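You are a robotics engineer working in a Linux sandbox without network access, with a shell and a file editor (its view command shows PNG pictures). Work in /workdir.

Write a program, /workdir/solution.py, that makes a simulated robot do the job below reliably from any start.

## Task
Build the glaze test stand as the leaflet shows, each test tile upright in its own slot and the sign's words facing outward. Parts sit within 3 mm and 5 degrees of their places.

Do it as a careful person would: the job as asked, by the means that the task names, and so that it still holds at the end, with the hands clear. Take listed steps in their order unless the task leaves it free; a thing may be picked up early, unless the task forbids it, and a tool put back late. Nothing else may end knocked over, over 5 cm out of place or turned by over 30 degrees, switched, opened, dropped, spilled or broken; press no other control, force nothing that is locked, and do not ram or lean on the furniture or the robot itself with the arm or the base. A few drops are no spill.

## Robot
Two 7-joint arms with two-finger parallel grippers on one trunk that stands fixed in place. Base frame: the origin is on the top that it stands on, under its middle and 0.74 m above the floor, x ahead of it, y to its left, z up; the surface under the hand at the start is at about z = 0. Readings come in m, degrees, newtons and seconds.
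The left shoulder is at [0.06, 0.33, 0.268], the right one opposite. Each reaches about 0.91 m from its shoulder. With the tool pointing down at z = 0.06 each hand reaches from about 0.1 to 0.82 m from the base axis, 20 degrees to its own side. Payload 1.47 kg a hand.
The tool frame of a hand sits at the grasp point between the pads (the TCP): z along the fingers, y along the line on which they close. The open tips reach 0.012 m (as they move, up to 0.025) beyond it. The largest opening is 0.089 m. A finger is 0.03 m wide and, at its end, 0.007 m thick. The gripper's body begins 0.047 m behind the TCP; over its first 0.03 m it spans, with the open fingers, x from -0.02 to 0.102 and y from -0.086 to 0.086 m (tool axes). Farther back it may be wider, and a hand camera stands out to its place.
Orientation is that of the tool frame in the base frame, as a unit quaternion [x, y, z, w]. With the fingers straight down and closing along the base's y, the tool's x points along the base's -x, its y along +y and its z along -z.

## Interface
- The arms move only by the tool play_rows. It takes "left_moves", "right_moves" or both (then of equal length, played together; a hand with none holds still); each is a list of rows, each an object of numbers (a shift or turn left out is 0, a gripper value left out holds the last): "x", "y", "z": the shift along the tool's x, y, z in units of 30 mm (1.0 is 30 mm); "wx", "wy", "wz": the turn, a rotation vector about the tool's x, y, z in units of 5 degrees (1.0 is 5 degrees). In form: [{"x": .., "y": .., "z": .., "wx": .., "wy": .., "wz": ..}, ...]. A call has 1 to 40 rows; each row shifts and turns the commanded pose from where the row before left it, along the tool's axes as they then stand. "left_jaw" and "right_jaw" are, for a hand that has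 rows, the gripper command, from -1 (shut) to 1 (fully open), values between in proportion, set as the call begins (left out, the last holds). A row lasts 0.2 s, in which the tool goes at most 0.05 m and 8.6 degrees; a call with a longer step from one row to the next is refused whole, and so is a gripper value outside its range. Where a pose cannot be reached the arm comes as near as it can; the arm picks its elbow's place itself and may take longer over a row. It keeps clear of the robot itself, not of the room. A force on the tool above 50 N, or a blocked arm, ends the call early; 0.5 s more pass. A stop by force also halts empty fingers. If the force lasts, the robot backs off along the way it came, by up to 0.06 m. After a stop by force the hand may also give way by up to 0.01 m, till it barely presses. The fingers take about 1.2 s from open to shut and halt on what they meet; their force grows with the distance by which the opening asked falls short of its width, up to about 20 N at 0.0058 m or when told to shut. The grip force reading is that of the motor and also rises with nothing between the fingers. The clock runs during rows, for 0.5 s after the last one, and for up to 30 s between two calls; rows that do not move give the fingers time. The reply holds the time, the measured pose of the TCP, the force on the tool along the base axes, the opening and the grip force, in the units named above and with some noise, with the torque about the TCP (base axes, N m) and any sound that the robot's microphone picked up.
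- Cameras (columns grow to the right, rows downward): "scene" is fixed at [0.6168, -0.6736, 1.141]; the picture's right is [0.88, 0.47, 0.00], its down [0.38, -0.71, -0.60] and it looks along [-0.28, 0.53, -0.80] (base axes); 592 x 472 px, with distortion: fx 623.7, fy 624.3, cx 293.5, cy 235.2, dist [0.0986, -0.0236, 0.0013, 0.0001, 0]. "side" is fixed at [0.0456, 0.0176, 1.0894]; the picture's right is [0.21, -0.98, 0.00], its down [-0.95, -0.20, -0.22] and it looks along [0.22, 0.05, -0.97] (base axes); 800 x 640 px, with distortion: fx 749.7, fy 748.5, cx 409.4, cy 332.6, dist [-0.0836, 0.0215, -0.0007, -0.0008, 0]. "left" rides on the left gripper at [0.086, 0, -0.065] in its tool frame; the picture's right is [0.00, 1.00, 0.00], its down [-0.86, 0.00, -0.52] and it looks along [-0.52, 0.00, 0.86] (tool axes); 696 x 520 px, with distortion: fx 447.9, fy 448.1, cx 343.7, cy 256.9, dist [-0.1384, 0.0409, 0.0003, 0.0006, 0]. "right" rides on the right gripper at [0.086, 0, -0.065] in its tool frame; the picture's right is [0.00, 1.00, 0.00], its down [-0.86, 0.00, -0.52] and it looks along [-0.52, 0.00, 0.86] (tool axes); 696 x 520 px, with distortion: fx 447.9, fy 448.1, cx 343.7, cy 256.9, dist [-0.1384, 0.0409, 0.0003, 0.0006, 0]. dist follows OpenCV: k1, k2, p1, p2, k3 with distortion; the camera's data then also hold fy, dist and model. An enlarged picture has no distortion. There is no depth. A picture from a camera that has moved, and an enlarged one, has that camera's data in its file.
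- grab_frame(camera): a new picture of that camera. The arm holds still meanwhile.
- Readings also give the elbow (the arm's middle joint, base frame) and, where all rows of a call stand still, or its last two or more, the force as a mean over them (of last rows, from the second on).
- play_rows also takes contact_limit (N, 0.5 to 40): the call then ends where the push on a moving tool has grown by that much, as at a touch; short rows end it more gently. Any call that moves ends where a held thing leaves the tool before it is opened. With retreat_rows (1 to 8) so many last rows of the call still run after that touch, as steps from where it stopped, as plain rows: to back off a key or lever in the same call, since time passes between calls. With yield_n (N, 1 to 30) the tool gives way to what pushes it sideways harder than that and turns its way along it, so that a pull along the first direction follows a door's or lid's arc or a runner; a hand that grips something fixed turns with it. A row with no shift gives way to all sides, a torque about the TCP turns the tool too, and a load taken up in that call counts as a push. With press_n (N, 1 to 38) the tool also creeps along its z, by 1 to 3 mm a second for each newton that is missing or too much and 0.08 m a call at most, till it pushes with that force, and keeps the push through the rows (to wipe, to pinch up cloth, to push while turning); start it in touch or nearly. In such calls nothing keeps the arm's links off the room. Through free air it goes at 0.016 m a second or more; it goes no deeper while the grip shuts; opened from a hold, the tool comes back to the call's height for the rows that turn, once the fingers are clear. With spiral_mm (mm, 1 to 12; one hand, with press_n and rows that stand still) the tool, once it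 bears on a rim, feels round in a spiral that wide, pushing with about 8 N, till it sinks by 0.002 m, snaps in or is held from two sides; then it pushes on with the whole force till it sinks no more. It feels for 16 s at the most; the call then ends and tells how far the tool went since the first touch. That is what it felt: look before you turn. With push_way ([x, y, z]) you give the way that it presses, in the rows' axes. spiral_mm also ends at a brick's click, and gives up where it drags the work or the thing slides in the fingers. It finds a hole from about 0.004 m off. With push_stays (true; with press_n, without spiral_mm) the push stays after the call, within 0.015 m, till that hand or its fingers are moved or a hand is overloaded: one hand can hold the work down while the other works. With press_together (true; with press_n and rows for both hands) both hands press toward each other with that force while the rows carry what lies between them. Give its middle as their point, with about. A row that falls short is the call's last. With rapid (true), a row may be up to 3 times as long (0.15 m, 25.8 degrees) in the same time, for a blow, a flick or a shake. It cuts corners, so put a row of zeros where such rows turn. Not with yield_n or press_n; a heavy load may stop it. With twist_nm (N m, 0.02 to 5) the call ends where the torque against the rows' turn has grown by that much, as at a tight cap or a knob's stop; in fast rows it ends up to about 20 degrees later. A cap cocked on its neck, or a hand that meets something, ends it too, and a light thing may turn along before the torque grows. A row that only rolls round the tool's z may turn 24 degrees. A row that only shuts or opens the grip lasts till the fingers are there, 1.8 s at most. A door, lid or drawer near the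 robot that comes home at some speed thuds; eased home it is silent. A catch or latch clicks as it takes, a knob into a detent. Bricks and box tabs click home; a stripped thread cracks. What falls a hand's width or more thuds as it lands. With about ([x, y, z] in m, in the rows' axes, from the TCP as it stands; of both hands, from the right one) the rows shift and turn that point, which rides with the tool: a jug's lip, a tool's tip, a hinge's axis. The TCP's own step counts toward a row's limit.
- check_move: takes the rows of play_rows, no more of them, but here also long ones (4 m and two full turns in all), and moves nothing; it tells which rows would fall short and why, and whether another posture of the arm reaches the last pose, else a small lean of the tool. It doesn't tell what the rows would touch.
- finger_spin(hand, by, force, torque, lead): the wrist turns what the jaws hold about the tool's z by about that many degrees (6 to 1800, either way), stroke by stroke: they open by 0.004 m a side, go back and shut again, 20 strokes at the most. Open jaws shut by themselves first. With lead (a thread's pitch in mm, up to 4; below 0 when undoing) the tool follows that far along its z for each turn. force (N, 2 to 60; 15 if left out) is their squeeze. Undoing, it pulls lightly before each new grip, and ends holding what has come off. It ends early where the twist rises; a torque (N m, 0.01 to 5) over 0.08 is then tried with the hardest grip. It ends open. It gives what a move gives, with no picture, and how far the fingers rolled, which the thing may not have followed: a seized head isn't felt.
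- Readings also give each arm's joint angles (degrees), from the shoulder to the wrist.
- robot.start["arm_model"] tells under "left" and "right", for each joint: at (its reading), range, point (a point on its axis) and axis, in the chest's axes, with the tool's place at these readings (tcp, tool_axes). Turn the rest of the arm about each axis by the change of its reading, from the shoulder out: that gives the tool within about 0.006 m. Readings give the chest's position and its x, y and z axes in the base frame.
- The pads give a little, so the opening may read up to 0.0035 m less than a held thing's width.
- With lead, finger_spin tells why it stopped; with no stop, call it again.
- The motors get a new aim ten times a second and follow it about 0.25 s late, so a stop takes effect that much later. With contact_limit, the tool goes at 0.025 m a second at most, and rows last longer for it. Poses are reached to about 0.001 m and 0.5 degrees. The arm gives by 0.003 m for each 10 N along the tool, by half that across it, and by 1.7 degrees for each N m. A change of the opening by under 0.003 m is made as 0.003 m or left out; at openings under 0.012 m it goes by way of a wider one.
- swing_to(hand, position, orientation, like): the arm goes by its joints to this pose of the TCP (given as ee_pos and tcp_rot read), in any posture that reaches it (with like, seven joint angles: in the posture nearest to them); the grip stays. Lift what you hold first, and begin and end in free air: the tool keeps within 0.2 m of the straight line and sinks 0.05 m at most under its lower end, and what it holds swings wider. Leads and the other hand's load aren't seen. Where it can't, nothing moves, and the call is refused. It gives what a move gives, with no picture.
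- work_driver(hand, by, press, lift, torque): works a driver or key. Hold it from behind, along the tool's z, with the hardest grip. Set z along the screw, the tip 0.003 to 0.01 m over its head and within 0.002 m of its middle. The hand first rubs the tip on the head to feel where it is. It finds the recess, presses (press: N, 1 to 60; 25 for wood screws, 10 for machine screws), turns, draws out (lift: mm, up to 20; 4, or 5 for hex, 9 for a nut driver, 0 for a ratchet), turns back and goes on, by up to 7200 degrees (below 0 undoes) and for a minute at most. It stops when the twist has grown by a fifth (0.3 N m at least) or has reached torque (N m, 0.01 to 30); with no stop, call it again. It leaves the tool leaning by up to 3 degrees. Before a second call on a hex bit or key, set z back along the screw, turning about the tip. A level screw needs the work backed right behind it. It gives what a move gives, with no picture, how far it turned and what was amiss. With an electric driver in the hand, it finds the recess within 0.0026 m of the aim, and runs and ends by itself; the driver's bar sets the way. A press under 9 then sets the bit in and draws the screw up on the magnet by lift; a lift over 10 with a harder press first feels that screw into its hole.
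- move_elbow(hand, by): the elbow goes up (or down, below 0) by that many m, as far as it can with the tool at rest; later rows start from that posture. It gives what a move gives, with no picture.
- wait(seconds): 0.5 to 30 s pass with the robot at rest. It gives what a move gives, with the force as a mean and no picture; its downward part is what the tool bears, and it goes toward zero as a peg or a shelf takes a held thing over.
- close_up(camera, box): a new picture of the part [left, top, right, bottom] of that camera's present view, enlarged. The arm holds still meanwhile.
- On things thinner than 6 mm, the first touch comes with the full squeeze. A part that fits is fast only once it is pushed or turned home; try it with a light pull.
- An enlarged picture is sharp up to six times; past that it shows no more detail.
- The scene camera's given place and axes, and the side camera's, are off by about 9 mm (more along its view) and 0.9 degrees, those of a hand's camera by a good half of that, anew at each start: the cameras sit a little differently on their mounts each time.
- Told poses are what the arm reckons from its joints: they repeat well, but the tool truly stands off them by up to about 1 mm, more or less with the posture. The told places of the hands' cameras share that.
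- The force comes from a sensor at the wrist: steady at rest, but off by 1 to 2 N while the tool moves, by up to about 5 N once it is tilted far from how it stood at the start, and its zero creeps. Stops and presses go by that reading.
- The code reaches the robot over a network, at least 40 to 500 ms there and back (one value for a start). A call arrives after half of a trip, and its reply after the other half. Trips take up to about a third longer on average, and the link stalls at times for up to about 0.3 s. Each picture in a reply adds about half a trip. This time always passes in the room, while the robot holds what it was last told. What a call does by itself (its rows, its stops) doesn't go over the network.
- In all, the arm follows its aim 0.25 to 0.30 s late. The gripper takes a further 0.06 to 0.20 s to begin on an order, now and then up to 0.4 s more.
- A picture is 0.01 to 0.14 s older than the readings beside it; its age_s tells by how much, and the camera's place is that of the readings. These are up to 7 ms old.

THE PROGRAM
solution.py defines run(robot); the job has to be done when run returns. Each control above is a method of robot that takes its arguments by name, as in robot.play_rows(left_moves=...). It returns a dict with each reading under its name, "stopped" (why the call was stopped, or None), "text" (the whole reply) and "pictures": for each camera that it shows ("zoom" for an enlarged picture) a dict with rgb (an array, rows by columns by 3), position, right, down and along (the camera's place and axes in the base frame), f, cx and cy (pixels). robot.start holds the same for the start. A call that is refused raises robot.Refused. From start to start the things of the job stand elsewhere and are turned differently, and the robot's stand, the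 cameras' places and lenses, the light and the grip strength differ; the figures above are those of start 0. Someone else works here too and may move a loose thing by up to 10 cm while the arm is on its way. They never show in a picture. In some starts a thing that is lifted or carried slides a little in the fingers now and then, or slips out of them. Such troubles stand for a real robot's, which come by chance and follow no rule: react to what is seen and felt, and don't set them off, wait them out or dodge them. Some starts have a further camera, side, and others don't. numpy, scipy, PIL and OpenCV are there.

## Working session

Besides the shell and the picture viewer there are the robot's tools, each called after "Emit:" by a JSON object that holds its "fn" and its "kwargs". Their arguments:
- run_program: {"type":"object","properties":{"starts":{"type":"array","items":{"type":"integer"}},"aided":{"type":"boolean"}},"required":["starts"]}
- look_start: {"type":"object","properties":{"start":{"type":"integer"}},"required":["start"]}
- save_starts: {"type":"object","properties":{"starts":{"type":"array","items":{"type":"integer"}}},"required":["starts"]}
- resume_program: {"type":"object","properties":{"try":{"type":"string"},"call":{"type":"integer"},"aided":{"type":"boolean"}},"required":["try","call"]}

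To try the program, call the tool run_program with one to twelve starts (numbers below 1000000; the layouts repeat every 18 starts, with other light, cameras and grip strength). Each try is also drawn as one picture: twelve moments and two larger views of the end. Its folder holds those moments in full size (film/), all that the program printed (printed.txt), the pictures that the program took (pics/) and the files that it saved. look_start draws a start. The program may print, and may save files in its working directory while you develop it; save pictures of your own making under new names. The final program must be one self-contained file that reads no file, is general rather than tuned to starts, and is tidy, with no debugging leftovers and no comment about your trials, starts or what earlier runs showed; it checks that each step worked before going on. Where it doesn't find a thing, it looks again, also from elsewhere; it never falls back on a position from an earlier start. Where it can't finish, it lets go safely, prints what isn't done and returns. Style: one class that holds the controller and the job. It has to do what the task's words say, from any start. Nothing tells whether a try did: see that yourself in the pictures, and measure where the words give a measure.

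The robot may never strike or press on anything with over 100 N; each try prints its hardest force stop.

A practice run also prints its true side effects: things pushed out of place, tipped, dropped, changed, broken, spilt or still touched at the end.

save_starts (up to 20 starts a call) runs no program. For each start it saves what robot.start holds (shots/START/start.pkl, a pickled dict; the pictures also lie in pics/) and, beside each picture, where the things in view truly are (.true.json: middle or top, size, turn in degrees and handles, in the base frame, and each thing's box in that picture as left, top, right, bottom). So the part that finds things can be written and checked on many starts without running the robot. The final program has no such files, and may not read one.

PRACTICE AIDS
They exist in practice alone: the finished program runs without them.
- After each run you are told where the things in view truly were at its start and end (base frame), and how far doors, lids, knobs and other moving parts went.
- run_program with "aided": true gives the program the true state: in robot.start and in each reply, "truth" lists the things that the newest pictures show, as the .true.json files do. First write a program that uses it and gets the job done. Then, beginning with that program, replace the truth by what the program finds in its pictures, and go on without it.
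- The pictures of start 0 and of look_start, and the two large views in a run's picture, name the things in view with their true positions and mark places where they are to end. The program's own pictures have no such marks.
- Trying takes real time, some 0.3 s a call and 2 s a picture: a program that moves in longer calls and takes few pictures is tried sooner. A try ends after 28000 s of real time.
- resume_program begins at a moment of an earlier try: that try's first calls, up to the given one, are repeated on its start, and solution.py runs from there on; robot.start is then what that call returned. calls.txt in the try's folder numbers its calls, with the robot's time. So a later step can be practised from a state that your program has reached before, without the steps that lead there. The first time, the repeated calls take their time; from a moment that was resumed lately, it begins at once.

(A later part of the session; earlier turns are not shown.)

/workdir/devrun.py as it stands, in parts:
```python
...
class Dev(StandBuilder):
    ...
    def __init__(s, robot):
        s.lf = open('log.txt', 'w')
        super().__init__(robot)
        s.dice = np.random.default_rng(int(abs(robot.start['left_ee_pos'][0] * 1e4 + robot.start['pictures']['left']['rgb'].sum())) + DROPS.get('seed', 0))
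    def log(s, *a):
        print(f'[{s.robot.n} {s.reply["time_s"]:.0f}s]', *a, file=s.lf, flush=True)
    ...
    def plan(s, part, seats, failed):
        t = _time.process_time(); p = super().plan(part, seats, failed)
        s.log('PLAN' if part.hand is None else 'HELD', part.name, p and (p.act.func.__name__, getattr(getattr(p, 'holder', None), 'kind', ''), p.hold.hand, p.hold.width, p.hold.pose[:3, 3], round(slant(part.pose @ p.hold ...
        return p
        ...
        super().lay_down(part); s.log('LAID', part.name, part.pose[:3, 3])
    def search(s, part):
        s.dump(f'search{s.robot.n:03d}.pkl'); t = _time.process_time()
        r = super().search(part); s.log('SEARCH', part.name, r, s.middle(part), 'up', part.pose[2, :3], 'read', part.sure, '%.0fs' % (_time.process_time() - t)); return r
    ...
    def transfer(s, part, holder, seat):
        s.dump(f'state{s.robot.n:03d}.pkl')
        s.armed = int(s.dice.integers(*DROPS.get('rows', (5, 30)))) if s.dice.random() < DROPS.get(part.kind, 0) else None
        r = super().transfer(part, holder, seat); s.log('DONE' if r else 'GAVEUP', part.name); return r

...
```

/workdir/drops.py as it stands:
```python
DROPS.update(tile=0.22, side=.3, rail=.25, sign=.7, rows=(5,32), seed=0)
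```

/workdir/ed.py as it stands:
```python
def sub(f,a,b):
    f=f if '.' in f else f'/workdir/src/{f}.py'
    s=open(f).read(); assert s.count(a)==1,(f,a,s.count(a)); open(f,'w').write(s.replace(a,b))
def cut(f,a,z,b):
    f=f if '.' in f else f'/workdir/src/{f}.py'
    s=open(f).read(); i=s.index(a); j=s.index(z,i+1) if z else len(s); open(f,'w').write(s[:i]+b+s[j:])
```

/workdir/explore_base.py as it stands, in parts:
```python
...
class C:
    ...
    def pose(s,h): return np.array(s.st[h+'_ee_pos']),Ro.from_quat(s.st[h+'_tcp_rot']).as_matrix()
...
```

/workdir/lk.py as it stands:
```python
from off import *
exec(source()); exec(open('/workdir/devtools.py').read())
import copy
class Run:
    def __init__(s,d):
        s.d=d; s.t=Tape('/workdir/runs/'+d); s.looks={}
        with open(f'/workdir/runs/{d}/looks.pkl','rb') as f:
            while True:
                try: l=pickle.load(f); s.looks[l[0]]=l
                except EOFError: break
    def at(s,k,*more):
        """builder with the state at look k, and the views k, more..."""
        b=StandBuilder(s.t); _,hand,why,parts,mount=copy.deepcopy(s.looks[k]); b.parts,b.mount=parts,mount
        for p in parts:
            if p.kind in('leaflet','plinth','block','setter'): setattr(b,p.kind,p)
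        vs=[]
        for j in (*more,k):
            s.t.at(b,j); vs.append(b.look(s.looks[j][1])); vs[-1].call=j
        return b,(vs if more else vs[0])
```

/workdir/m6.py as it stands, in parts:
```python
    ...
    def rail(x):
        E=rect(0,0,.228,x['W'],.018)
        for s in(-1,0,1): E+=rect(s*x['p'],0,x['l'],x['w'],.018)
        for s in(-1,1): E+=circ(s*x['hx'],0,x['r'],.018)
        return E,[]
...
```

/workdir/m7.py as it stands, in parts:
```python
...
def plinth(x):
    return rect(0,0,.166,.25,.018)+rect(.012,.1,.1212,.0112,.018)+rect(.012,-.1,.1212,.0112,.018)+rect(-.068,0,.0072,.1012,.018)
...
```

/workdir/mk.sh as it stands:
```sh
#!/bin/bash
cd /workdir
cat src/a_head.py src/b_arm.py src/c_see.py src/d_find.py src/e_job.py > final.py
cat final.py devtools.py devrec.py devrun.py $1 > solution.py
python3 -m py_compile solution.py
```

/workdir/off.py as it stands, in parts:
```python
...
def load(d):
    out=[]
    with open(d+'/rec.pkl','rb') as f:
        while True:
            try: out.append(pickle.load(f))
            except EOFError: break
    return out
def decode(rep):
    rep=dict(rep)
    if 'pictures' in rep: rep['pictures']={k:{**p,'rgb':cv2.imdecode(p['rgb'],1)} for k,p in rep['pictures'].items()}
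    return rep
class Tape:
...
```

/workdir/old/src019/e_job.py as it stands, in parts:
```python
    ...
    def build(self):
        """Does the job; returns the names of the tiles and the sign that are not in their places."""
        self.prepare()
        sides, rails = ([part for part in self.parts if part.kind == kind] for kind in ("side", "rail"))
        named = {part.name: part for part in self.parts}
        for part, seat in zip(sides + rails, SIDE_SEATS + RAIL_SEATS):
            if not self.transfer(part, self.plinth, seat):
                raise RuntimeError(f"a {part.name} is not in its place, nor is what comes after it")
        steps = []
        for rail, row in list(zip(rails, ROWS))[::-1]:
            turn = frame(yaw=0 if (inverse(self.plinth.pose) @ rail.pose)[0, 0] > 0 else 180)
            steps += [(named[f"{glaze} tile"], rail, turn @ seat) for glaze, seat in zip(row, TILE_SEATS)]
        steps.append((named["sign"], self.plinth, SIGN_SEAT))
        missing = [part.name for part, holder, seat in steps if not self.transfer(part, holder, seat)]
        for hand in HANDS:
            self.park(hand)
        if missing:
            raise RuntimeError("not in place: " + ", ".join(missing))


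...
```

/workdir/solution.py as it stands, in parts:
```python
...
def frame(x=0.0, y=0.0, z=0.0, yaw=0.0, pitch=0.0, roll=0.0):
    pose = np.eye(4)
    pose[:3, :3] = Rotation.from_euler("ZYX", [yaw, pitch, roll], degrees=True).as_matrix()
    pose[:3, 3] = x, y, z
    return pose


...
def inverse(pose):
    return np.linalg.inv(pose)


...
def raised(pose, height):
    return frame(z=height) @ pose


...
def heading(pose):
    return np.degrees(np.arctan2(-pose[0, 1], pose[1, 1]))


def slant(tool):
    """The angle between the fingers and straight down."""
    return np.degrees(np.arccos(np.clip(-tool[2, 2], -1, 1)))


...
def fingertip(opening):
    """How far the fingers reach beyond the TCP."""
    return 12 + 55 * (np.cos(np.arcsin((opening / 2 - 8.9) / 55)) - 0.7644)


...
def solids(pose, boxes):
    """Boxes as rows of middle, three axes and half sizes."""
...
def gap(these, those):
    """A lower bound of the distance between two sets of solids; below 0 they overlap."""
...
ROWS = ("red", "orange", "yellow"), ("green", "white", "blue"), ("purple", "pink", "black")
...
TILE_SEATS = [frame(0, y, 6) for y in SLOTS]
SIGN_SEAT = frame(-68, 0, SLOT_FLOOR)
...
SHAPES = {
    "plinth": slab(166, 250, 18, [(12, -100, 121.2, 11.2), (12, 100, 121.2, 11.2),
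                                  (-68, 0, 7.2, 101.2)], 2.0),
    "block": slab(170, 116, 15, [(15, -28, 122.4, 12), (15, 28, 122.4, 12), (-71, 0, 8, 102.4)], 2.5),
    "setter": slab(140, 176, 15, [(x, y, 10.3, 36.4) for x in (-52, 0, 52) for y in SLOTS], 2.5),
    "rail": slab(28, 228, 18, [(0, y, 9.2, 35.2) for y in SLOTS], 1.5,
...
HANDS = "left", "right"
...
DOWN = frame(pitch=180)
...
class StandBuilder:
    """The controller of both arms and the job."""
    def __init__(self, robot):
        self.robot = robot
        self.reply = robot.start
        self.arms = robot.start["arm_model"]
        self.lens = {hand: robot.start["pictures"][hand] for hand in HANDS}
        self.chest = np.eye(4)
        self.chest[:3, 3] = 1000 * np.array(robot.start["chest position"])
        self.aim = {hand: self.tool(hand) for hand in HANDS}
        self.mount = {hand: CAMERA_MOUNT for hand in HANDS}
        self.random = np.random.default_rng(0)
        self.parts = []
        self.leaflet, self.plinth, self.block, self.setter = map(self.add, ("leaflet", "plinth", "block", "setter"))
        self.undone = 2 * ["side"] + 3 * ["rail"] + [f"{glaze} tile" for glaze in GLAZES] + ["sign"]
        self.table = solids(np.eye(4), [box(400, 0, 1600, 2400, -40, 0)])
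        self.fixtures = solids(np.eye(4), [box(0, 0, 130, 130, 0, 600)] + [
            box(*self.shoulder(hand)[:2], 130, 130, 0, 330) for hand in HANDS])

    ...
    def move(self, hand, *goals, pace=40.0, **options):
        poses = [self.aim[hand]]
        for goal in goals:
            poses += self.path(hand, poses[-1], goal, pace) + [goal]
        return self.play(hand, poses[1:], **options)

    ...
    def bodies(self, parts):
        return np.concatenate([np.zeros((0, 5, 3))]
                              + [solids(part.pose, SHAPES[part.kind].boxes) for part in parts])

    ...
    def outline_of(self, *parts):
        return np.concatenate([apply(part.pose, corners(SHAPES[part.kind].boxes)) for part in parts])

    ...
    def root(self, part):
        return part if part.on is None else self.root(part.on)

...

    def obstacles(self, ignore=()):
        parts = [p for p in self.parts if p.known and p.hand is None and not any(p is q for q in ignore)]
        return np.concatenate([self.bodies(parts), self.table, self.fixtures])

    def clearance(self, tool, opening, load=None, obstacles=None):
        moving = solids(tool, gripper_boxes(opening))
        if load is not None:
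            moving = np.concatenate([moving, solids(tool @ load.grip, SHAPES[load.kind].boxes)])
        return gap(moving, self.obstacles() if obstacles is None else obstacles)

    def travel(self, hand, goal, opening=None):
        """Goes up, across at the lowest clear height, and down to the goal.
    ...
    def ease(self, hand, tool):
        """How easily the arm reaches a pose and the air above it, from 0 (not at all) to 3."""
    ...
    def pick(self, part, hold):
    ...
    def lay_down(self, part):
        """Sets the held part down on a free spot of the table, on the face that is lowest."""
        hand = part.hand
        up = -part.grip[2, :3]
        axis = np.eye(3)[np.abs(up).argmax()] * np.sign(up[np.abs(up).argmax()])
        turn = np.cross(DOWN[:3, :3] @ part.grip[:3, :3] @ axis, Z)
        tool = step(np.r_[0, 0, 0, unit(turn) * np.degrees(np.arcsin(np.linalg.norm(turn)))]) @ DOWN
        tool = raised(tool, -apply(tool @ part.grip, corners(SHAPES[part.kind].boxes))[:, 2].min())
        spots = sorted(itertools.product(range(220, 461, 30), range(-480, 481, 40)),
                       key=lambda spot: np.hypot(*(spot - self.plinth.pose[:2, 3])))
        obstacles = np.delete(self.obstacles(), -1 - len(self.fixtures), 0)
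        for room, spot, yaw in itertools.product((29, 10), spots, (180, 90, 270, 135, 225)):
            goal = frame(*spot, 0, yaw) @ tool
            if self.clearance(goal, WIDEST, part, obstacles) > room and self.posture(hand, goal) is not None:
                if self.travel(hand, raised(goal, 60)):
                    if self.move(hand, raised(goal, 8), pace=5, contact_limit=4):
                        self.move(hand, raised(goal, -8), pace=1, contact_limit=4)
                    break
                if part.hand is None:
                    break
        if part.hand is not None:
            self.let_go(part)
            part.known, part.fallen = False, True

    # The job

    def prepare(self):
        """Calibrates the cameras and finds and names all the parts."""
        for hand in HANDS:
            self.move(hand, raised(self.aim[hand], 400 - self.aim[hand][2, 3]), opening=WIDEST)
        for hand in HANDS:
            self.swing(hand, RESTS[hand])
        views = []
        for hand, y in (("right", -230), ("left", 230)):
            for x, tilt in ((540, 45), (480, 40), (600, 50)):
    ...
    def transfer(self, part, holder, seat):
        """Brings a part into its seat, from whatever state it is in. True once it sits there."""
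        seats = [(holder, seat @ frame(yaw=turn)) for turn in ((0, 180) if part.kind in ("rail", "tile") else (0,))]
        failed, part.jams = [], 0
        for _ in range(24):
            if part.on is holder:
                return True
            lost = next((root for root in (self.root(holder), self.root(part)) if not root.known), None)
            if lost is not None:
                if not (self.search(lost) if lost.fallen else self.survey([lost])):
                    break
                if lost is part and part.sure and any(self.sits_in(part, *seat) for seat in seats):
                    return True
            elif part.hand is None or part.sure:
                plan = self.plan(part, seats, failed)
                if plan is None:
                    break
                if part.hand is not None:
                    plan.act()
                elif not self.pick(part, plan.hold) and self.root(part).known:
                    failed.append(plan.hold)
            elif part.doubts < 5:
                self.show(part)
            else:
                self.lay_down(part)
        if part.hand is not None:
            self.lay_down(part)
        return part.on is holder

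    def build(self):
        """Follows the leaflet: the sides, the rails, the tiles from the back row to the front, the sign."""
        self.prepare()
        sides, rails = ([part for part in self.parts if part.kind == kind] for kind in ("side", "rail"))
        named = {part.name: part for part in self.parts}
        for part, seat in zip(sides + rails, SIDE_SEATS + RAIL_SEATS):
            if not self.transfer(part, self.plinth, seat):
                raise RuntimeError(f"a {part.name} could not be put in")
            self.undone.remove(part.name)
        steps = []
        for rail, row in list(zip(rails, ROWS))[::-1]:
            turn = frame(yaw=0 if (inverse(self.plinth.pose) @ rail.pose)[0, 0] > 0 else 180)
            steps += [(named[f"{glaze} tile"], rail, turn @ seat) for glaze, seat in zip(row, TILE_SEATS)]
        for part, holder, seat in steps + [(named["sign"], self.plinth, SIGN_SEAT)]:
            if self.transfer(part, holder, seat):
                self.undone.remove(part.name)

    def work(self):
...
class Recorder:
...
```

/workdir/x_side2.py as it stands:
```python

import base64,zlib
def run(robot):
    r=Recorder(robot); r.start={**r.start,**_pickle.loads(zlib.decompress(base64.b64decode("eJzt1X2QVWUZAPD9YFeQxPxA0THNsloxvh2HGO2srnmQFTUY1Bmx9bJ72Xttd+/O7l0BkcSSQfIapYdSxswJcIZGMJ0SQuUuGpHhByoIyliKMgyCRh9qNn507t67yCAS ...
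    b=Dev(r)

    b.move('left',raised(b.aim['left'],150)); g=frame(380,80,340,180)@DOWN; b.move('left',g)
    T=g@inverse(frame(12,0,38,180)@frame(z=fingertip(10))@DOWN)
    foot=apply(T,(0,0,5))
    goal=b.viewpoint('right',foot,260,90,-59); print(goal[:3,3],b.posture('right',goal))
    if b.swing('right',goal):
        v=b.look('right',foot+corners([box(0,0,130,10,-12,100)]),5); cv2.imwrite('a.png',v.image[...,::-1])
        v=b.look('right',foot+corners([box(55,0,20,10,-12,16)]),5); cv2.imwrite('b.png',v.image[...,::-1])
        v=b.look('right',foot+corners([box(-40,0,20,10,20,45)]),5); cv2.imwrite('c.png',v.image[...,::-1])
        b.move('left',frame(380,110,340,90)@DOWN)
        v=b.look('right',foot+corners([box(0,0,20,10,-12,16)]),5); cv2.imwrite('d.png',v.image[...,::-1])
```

```bash
cd /workdir && cp -r src old/src020b && python3 - <<'E'
from ed import *
sub('e_job','''    # The job

''','''    def drag(self, part):
        """Draws a loose part that no grasp reaches toward free room, with shut fingers pressed on its top."""
        middle, top = self.middle(part), self.outline_of(part)[:, 2].max()
        obstacles = self.standing([part])
        ways = [[frame(yaw=yaw) @ frame(x) @ frame(yaw=-yaw) for x in (0, 15, 30, 45, 60)] for yaw in range(0, 360, 15)]
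        ways.sort(key=lambda way: -sum(gap(solids(shift @ raised(part.pose, 3), SHAPES[part.kind].boxes), obstacles)
                                       for shift in way))
        for way, pitch, hand, yaw in itertools.product(ways[:6], (0, 25, -25), HANDS, range(15, 360, 30)):
            tool = frame(*middle[:2], top, yaw, pitch) @ DOWN @ frame(z=-fingertip(0))
            poses = [raised(tool, up) for up in (80, 50, 25)] + [shift @ tool for shift in way]
            if all(self.clearance(pose, 0, None, obstacles) > 2 for pose in poses) and all(
                    self.ease(hand, pose) for pose in (tool, poses[-1])):
                break
        else:
            return False
        if not (self.travel(hand, poses[0], 0) and self.move(hand, raised(tool, 8), pace=5, contact_limit=3)):
            return False
        self.move(hand, raised(tool, middle[2] - top - 8), pace=1, contact_limit=2)
        self.move(hand, way[-1] @ self.aim[hand], pace=3, press_n=3, yield_n=6)
        part.pose, part.known = way[-1] @ part.pose, False
        return self.move(hand, raised(self.tool(hand), 90), pace=10)

    # The job

''')
sub('e_job','''    def obstacles(self, ignore=()):
        parts = [p for p in self.parts if p.known and p.hand is None and not any(p is q for q in ignore)]
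        return np.concatenate([self.bodies(parts), self.table, self.fixtures])
''','''    def standing(self, ignore=()):
        """The solids of all that stands on the table."""
        parts = [p for p in self.parts if p.known and p.hand is None and not any(p is q for q in ignore)]
        return np.concatenate([self.bodies(parts), self.fixtures])

    def obstacles(self, ignore=()):
        return np.concatenate([self.table, self.standing(ignore)])
''')
sub('e_job','''        obstacles = np.delete(self.obstacles(), -1 - len(self.fixtures), 0)
''','''        obstacles = self.standing()
''')
sub('e_job','''                if plan is None:
                    break
                if part.hand is not None:
                    plan.act()
                elif not self.pick(part, plan.hold) and self.root(part).known:
''','''                if plan is None:
                    if not (part.fallen and self.drag(part)):
                        break
                elif part.hand is not None:
                    plan.act()
                elif not self.pick(part, plan.hold) and (part.fallen or self.root(part).known):
''')
sub('e_job','''        for part, holder, seat in steps + [(named["sign"], self.plinth, SIGN_SEAT)]:
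            if self.transfer(part, holder, seat):
                self.undone.remove(part.name)
''','''        steps.append((named["sign"], self.plinth, SIGN_SEAT))
        for part, holder, seat in 2 * steps:
            if part.name in self.undone and self.transfer(part, holder, seat):
                self.undone.remove(part.name)
''')
sub('e_job','''        """Follows the leaflet: the sides, the rails, the tiles from the back row to the front, the sign."""
''','''        """Follows the leaflet: the sides, the rails, the tiles from the back row to the front, the sign.

        A tile or sign that cannot be put in gets a second try at the end.
        """
''')
sub('devrun.py','''    def search(s, part):''','''    def drag(s, part):
        p = s.middle(part); r = super().drag(part); s.log('DRAG', part.name, r, p, s.middle(part), s.reply['text'][:100].replace('\\n', ' ')); return r
    def search(s, part):''')
E
cat > mkres.py <<'E'
"""mkres.py DIR STATE 'code'  -> solution.py that resumes with that state"""
import sys,pickle,zlib,base64,subprocess
from off import *
d,state,code=sys.argv[1:4]
subprocess.run(['./mk.sh'])
st=decode(load('runs/'+d)[0][2])
keep={'arm_model':st['arm_model'],'chest position':st['chest position'],'pictures':{h:{**st['pictures'][h],'rgb':np.zeros_like(st['pictures'][h]['rgb'])} for h in('left','right')}}
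blob=base64.b64encode(zlib.compress(pickle.dumps((keep,open(f'runs/{d}/{state}.pkl','rb').read())),9)).decode()
open('solution.py','a').write(f'''
import base64,zlib
def run(robot):
    keep,state=_pickle.loads(zlib.decompress(base64.b64decode("{blob}")))
    r=Recorder(robot); r.start={{**r.start,**keep}}
    b=Dev(r); vars(b).update(_pickle.loads(state)); b.armed=None
    b.aim={{h:b.tool(h) for h in HANDS}}
    named={{p.name:p for p in b.parts}}
    rails=[p for p in b.parts if p.kind=="rail"]
    def go(name):
        if name=="sign": return b.transfer(named[name],b.plinth,SIGN_SEAT)
        k=[i for i,row in enumerate(ROWS) if name in row][0]; rail=rails[k]
        turn=frame(yaw=0 if (inverse(b.plinth.pose)@rail.pose)[0,0]>0 else 180)
        return b.transfer(named[name+" tile"],rail,turn@TILE_SEATS[ROWS[k].index(name)])
    {code}
''')
E
cat > t_drag.py <<'E'
from lk import *
for d,k,name in (('020_start108',360,'green tile'),('020_start114',279,'black tile'),('020_start118',351,'blue tile'),('020_start111',485,'sign'),('020_start125',515,'blue tile')):
    t=Tape('/workdir/runs/'+d); b=StandBuilder(t)
    f=f'runs/{d}/state{k:03d}.pkl'
    if not glob.glob(f):
        R=Run(d); b,v=R.at(max(j for j in R.looks if j<=k)); 
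    else: vars(b).update(pickle.load(open(f,'rb')))
    p=[p for p in b.parts if p.name==name][0]
    def tr(hand,goal,o=None): print('  travel',hand,goal[:3,3],round(heading(goal)),round(slant(goal))); return True
    def mv(hand,*g,**o): print('  move',g[-1][:3,3],o); b.aim[hand]=g[-1]; return True
    b.travel=tr; b.move=mv; p.known=True
    t0=time.time(); print(d,name,b.middle(p),p.pose[2,:3],'plinth',b.plinth.pose[:3,3]); print(b.drag(p),time.time()-t0)
E
python3 t_drag.py; head -3 runs/020_start108/calls.txt; sed -n 358,363p runs/020_start108/calls.txt | cut -c1-150
```

```text
020_start108 green tile [421.18 -92.39   4.  ] [-1.  0.  0.] plinth [319.26  19.25   0.  ]
  travel right [ 423.83 -102.29  109.96] -75 25
  move [ 423.83 -102.29   37.96] {'pace': 5, 'contact_limit': 3}
  move [ 423.83 -102.29   17.96] {'pace': 1, 'contact_limit': 2}
  move [466.26 -59.86  17.96] {'pace': 3, 'press_n': 3, 'yield_n': 6}
  move [ 408.8 -216.8  349.4] {'pace': 10}
True 0.09978151321411133
020_start114 black tile [296.27 -37.21  19.  ] [1. 0. 0.] plinth [320.25 119.21   0.  ]
  travel left [296.27 -37.21 127.23] 105 0
  move [296.27 -37.21  55.23] {'pace': 5, 'contact_limit': 3}
  move [296.27 -37.21  35.23] {'pace': 1, 'contact_limit': 2}
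  move [238.31 -52.74  35.23] {'pace': 3, 'press_n': 3, 'yield_n': 6}
  move [271.6 669.9 399.1] {'pace': 10}
True 0.03382682800292969
020_start118 blue tile [ 268.52 -300.99   32.09] [-0.39 -0.92 -0.01] plinth [320.53 -80.05   0.  ]
False 0.32051968574523926
020_start111 sign [263.11  34.14  49.15] [-0.    1.    0.01] plinth [ 321.53 -129.4     0.  ]
  travel left [263.11  34.14 203.5 ] 15 0
  move [263.11  34.14 131.5 ] {'pace': 5, 'contact_limit': 3}
  move [263.11  34.14  65.38] {'pace': 1, 'contact_limit': 2}
  move [205.15  49.67  65.38] {'pace': 3, 'press_n': 3, 'yield_n': 6}
  move [219.2 690.1 491.9] {'pace': 10}
True 0.02989935874938965
020_start125 blue tile [493.25   4.34   4.  ] [ 1. -0. -0.] plinth [319.59 -79.89   0.  ]
  travel left [493.25   4.34 112.23] 75 0
  move [493.25   4.34  40.23] {'pace': 5, 'contact_limit': 3}
  move [493.25   4.34  20.23] {'pace': 1, 'contact_limit': 2}
  move [450.82  46.77  20.23] {'pace': 3, 'press_n': 3, 'yield_n': 6}
  move [459.9  53.7 346.7] {'pace': 10}
True 0.03564858436584473
1 1.8 s play_rows
2 3.5 s play_rows
3 6.5 s swing_to
358 1077.9 s play_rows
359 1084.0 s play_rows
360 1084.2 s close_up
361 1094.2 s play_rows
362 1094.4 s close_up
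363 1097.0 s play_rows
```

```bash
cd /workdir && python3 mkres.py 020_start108 state360 "print(go('green'))" && ls -la solution.py
```

```text
-rw-r--r-- 1 agent agent 103429 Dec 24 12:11 solution.py
```

Emit:
{"fn": "resume_program", "kwargs": {"try": "020_start108", "call": 360}}

```text
start 108: the program ran to its end; ended at 1263 s after 56 calls; force stops 0; side effects: none; picture: runs/021_start108/film.png
truly, at the start (base frame, m): stepped side middle [0.338, 0.257, 0.057], turned -98.0 degrees; stepped side middle [0.33, 0.201, 0.057], turned -98.0 degrees; title sign middle [0.249, 0.241, 0.024], turned -98.0 degrees; slotted rail middle [0.277, 0.343, 0.009], turned -6.0 degrees; red test tile middle [0.386, -0.23, 0.034], turned -65.0 degrees; orange test tile middle [0.408, -0.155, 0.034], turned -65.0 degrees; yellow test tile middle [0.338, -0.252, 0.034], turned -65.0 degrees; slotted rail middle [0.33, 0.4, 0.009], turned 0.0 degrees; green test tile middle [0.363, -0.304, 0.034], turned -65.0 degrees; white test tile middle [0.457, -0.26, 0.034], turned -65.0 degrees; blue test tile middle [0.361, -0.177, 0.034], turned -65.0 degrees; slotted rail middle [0.217, 0.502, 0.009], turned -28.0 degrees; purple test tile middle [0.433, -0.208, 0.034], turned -65.0 degrees; pink test tile middle [0.41, -0.282, 0.034], turned -65.0 degrees; black test tile middle [0.314, -0.199, 0.034], turned -65.0 degrees; tile setter middle [0.386, -0.23, 0.008], turned -65.0 degrees
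truly, at the end (base frame, m): stepped side middle [0.332, 0.12, 0.058], turned -90.0 degrees; stepped side middle [0.333, -0.08, 0.058], turned -90.0 degrees; title sign middle [0.249, 0.241, 0.024], turned -98.0 degrees; slotted rail middle [0.292, 0.02, 0.042], turned -90.0 degrees; red test tile middle [0.386, -0.23, 0.034], turned -65.0 degrees; orange test tile middle [0.408, -0.155, 0.034], turned -65.0 degrees; yellow test tile middle [0.338, -0.252, 0.034], turned -65.0 degrees; slotted rail middle [0.373, 0.021, 0.102], turned -90.0 degrees; green test tile middle [0.333, 0.077, 0.097], turned 90.0 degrees; white test tile middle [0.457, -0.26, 0.034], turned -65.0 degrees; blue test tile middle [0.361, -0.177, 0.034], turned -65.0 degrees; slotted rail middle [0.332, 0.019, 0.072], turned 90.0 degrees; purple test tile middle [0.373, 0.079, 0.127], turned 90.0 degrees; pink test tile middle [0.372, 0.02, 0.127], turned 90.0 degrees; black test tile middle [0.372, -0.037, 0.127], turned 90.0 degrees; slate plinth middle [0.32, 0.02, 0.009], turned -90.0 degrees
True
```

```bash
cd /workdir && ./L 021_start108 0 60 200 | grep -v "fit \|grip " | head -40
```

```text
[0 1084s] PLAN green tile None 3.3s
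[3 1096s] STOP right stopped in row [ 7.47 0.9 -16.86 0.1 -0.03 -0.04] [-0.5, -0.6, 0.8] 2 
[5 1104s] DRAG green tile True [421.18 -92.39 4. ] [463.61 -49.97 4. ] time_s: 1103.6 left_ee_pos: [0.221, 0.6911, 0.3968] left_tcp_rot: [0.985, 0.173, 0.001, 0.001] left_
[13 1136s] sight tile 25 0.60 91 [445.1 -67.41 3.6 ] [ 1. 0.01 -0.01]
[20 1172s] sight tile 6 0.57 143 [445.16 -67.17 3.99] [ 1. 0.01 -0.01]
[20 1172s] SEARCH green tile True [445.17 -67.14 4. ] up [ 1. 0. -0.] read True 16s
[20 1172s] PLAN green tile ('hand_over', '', 'right', 34, array([25.2 , 0. , -5.12]), 22, 3.0, 2.22) 4.1s
[27 1198s] jaw 0 34.0 [-0.1, -0.7, 0.4] [ 5.9 16.3 20.8 138.2 41.3 22.2 -104.5]
[28 1200s] HELD green tile ('hand_over', '', 'right', 34, array([25.4 , 0. , -3.99]), 22, 3.0, 3.0) 1.6s
[32 1207s] jaw 88.7 88.7 [-0.4, -0.6, -0.3] [-64.8 -14.4 -1.1 104.2 -0.3 90.6 -45.8]
[39 1222s] jaw 0 34.0 [-1.1, -0.3, 0.1] [-40. -41.8 41.8 134.3 82.4 93.7 76.2]
[40 1224s] jaw 42 42.8 [0.7, -0.9, 0.5] [ 9.7 -27.2 9.7 136.5 65.6 65.5 -98.2]
[42 1233s] HANDED green tile True 34 [ 0. 0. 50.36]
[42 1233s] HELD green tile ('place', 'rail', 'left', 34, array([-1.07, 0. , 50.98]), 57, 3.0, 3.0) 0.0s
[43 1234s] ELBOW left 36 14 [ -4.4 -29.4 19.6 135.4 69.8 72.4 80.7]
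[46 1245s] measure True [-1.31 0.83 50.77 0.17 0.59 0.53]
[48 1248s] measure True [ 0.67 0.01 15.66 -0.05 -0.03 0.09]
[50 1250s] measure True [-0.2 -0.39 15.34 -0.08 -0.06 0.09]
[53 1258s] jaw 41 40.9 [-0.4, -0.7, -0.2] [ 28.7 -9.7 14.6 146.7 3.1 42.3 -139.2]
[56 1263s] RESULT green tile seated
[56 1263s] DONE green tile
```

View /workdir/runs/021_start108/film.png

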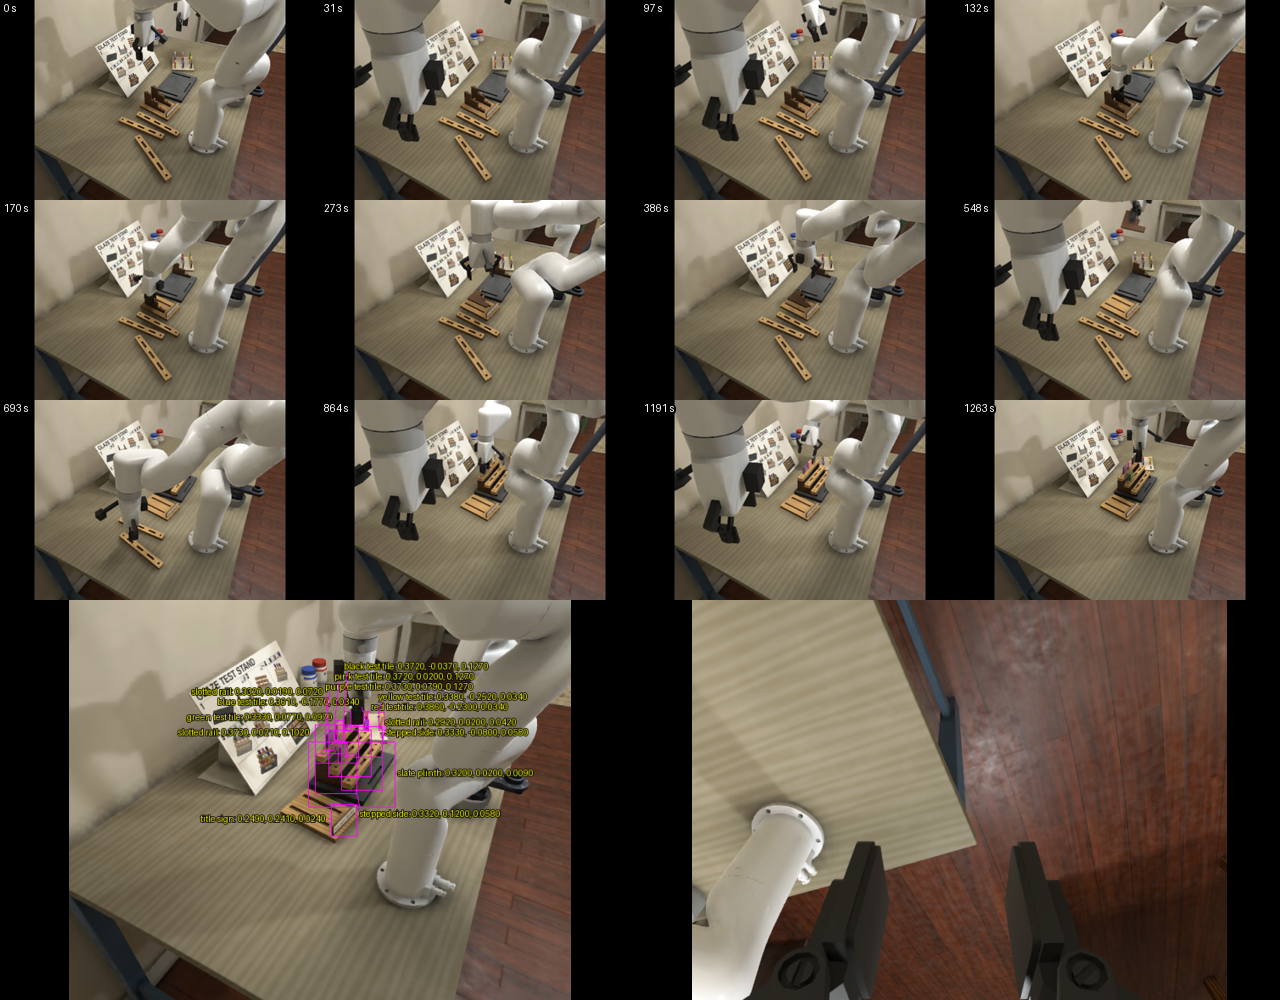

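```bash
cd /workdir && python3 mkres.py 020_start114 state279 "print(go('black'))"
```

```text
(no output)
```

Emit:
{"fn": "resume_program", "kwargs": {"try": "020_start114", "call": 279}}

```text
start 114: the program ran to its end; ended at 866 s after 52 calls; force stops 0; side effects: none; picture: runs/022_start114/film.png
truly, at the start (base frame, m): stepped side middle [0.299, 0.361, 0.057], turned -94.0 degrees; stepped side middle [0.296, 0.306, 0.057], turned -94.0 degrees; title sign middle [0.211, 0.339, 0.024], turned -94.0 degrees; slotted rail middle [0.245, 0.461, 0.009], turned 4.0 degrees; red test tile middle [0.305, -0.127, 0.034], turned -97.0 degrees; orange test tile middle [0.363, -0.075, 0.034], turned -97.0 degrees; yellow test tile middle [0.253, -0.121, 0.034], turned -97.0 degrees; slotted rail middle [0.224, 0.523, 0.009], turned -4.0 degrees; green test tile middle [0.246, -0.178, 0.034], turned -97.0 degrees; white test tile middle [0.35, -0.191, 0.034], turned -97.0 degrees; blue test tile middle [0.312, -0.069, 0.034], turned -97.0 degrees; slotted rail middle [0.429, 0.653, 0.009], turned -41.0 degrees; purple test tile middle [0.357, -0.133, 0.034], turned -97.0 degrees; pink test tile middle [0.298, -0.184, 0.034], turned -97.0 degrees; black test tile middle [0.26, -0.063, 0.034], turned -97.0 degrees; leaflet middle [0.606, 0.074, 0.133], turned -93.0 degrees
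truly, at the end (base frame, m): stepped side middle [0.332, 0.22, 0.058], turned -90.0 degrees; stepped side middle [0.332, 0.02, 0.058], turned -90.0 degrees; title sign middle [0.211, 0.339, 0.024], turned -94.0 degrees; slotted rail middle [0.292, 0.121, 0.042], turned -90.0 degrees; red test tile middle [0.305, -0.127, 0.034], turned -97.0 degrees; orange test tile middle [0.363, -0.075, 0.034], turned -97.0 degrees; yellow test tile middle [0.253, -0.121, 0.034], turned -97.0 degrees; slotted rail middle [0.372, 0.121, 0.102], turned 90.0 degrees; green test tile middle [0.246, -0.178, 0.034], turned -97.0 degrees; white test tile middle [0.35, -0.191, 0.034], turned -97.0 degrees; blue test tile middle [0.312, -0.069, 0.034], turned -97.0 degrees; slotted rail middle [0.332, 0.121, 0.072], turned 90.0 degrees; purple test tile middle [0.372, 0.179, 0.127], turned 89.0 degrees; pink test tile middle [0.372, 0.12, 0.127], turned 89.0 degrees; black test tile middle [0.372, 0.062, 0.127], turned 90.0 degrees; leaflet middle [0.606, 0.074, 0.133], turned -93.0 degrees
True
```

```bash
cd /workdir && ./L 022_start114 0 60 160 | grep -v "fit \|grip \|measure\|jaw" | head -20; ./mk.sh; python3 t_plan.py 0 1 2 3 4 5 6 7 8 9 10 11 12 13 14 15 16 17 | cut -c1-200; awk 'length>120' final.py; python3 -m pyflakes final.py
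```

```text
[0 705s] PLAN black tile None 2.3s
[5 728s] STOP left stopped in row [ -0.22 -0.4 -14.47 0.14 0.18 0.05] [0.6, 0.0, 0.5] 2 
[6 733s] STOP left [-0.11 0.65 5. -0.16 -0.02 -0. ] [0.1, -0.5, 0.1] None [ 9.9 18. 53.4 138. -26.6 33.7 9.4]
[7 735s] DRAG black tile True [296.27 -37.21 19. ] [238.31 -52.74 19. ] time_s: 735.2 left_ee_pos: [0.238, -0.0524, 0.1347] left_tcp_rot: [0.793, -0.609, 0.002,
[13 752s] sight tile 25 0.52 73 [275.72 -44.28 19.05] [-1. -0. 0.01]
[19 785s] sight tile 6 0.44 112 [276.06 -44.1 18.76] [-1. 0.01 -0.01]
[19 785s] SEARCH black tile True [276.03 -44.02 19. ] up [-1. 0. -0.] read True 19s
[19 785s] PLAN black tile ('hand_over', '', 'right', 34, array([-23.94, 0. , -1.06]), 12, 3.0, 2.42) 4.2s
[27 813s] HELD black tile ('hand_over', '', 'right', 34, array([-24.4 , -0. , 0.23]), 12, 3.0, 3.0) 1.0s
[41 844s] HANDED black tile True 34 [ 0. 0. 50.36]
[41 844s] HELD black tile ('place', 'rail', 'left', 34, array([-0.11, 0. , 50.43]), 54, 3.0, 3.0) 0.0s
[50 863s] ELBOW left 37 5 [ 16.8 -12.6 23.1 130.9 3.9 59. 37.7]
[52 866s] RESULT black tile seated
[52 866s] DONE black tile
0 3s hid 0 deep 9 z19
1 2s hid 0 deep 9 yell:r12/2.5/1.5/w34/y0 z19
2 6s hid 0 deep 9 gree:r32/3.0/1.3/w34/y0 z23 via-sign:l32/3.0/1.0/w6/y-42 z19
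3 5s hid 0 deep 7 rail:l22/2.9/1.6/w28/y-29 blac:r32/1.6/0.6/w34/y0 blue:r32/3.0/1.0/w8/y-13 oran:l12/3.0/1.6/w34/y0 yell:r22/2.7/0.0/w8/y-9 z19
4 2s hid 0 deep 9 z19
5 1s hid 0 deep 9 z19
6 4s hid 0 deep 9 z16 via-sign:l32/1.8/0.0/w6/y42 z19
7 2s hid 0 deep 9 rail:l12/1.8/1.6/w28/y-5 z19
8 2s hid 0 deep 9 gree:r32/3.0/1.3/w34/y0 z19
9 1s hid 0 deep 9 z19
10 2s hid 0 deep 9 yell:r22/2.3/-0.4/w34/y0 z19
11 1s hid 0 deep 9 rail:l12/3.0/2.3/w28/y-25 z19
12 3s hid 0 deep 9 gree:r32/3.0/1.3/w34/y0 z19
13 1s hid 0 deep 9 z19
14 1s hid 0 deep 9 z19
15 3s hid 0 deep 9 rail:l22/3.0/1.7/w28/y-29 z19
16 3s hid 0 deep 8 rail:l12/3.0/2.3/w28/y25 yell:l32/3.0/-0.2/w8/y13 z19
17 4s hid 0 deep 9 yell:r22/2.3/0.2/w34/y0 z19
python3.13: No module named pyflakes
```

```bash
cd /workdir && echo 'DROPS.update(tile=0.12, side=.25, rail=.25, sign=.85, rows=(5,32), seed=1)' > drops.py && ./mk.sh drops.py && cp -r src old/src023
```

```text
(no output)
```

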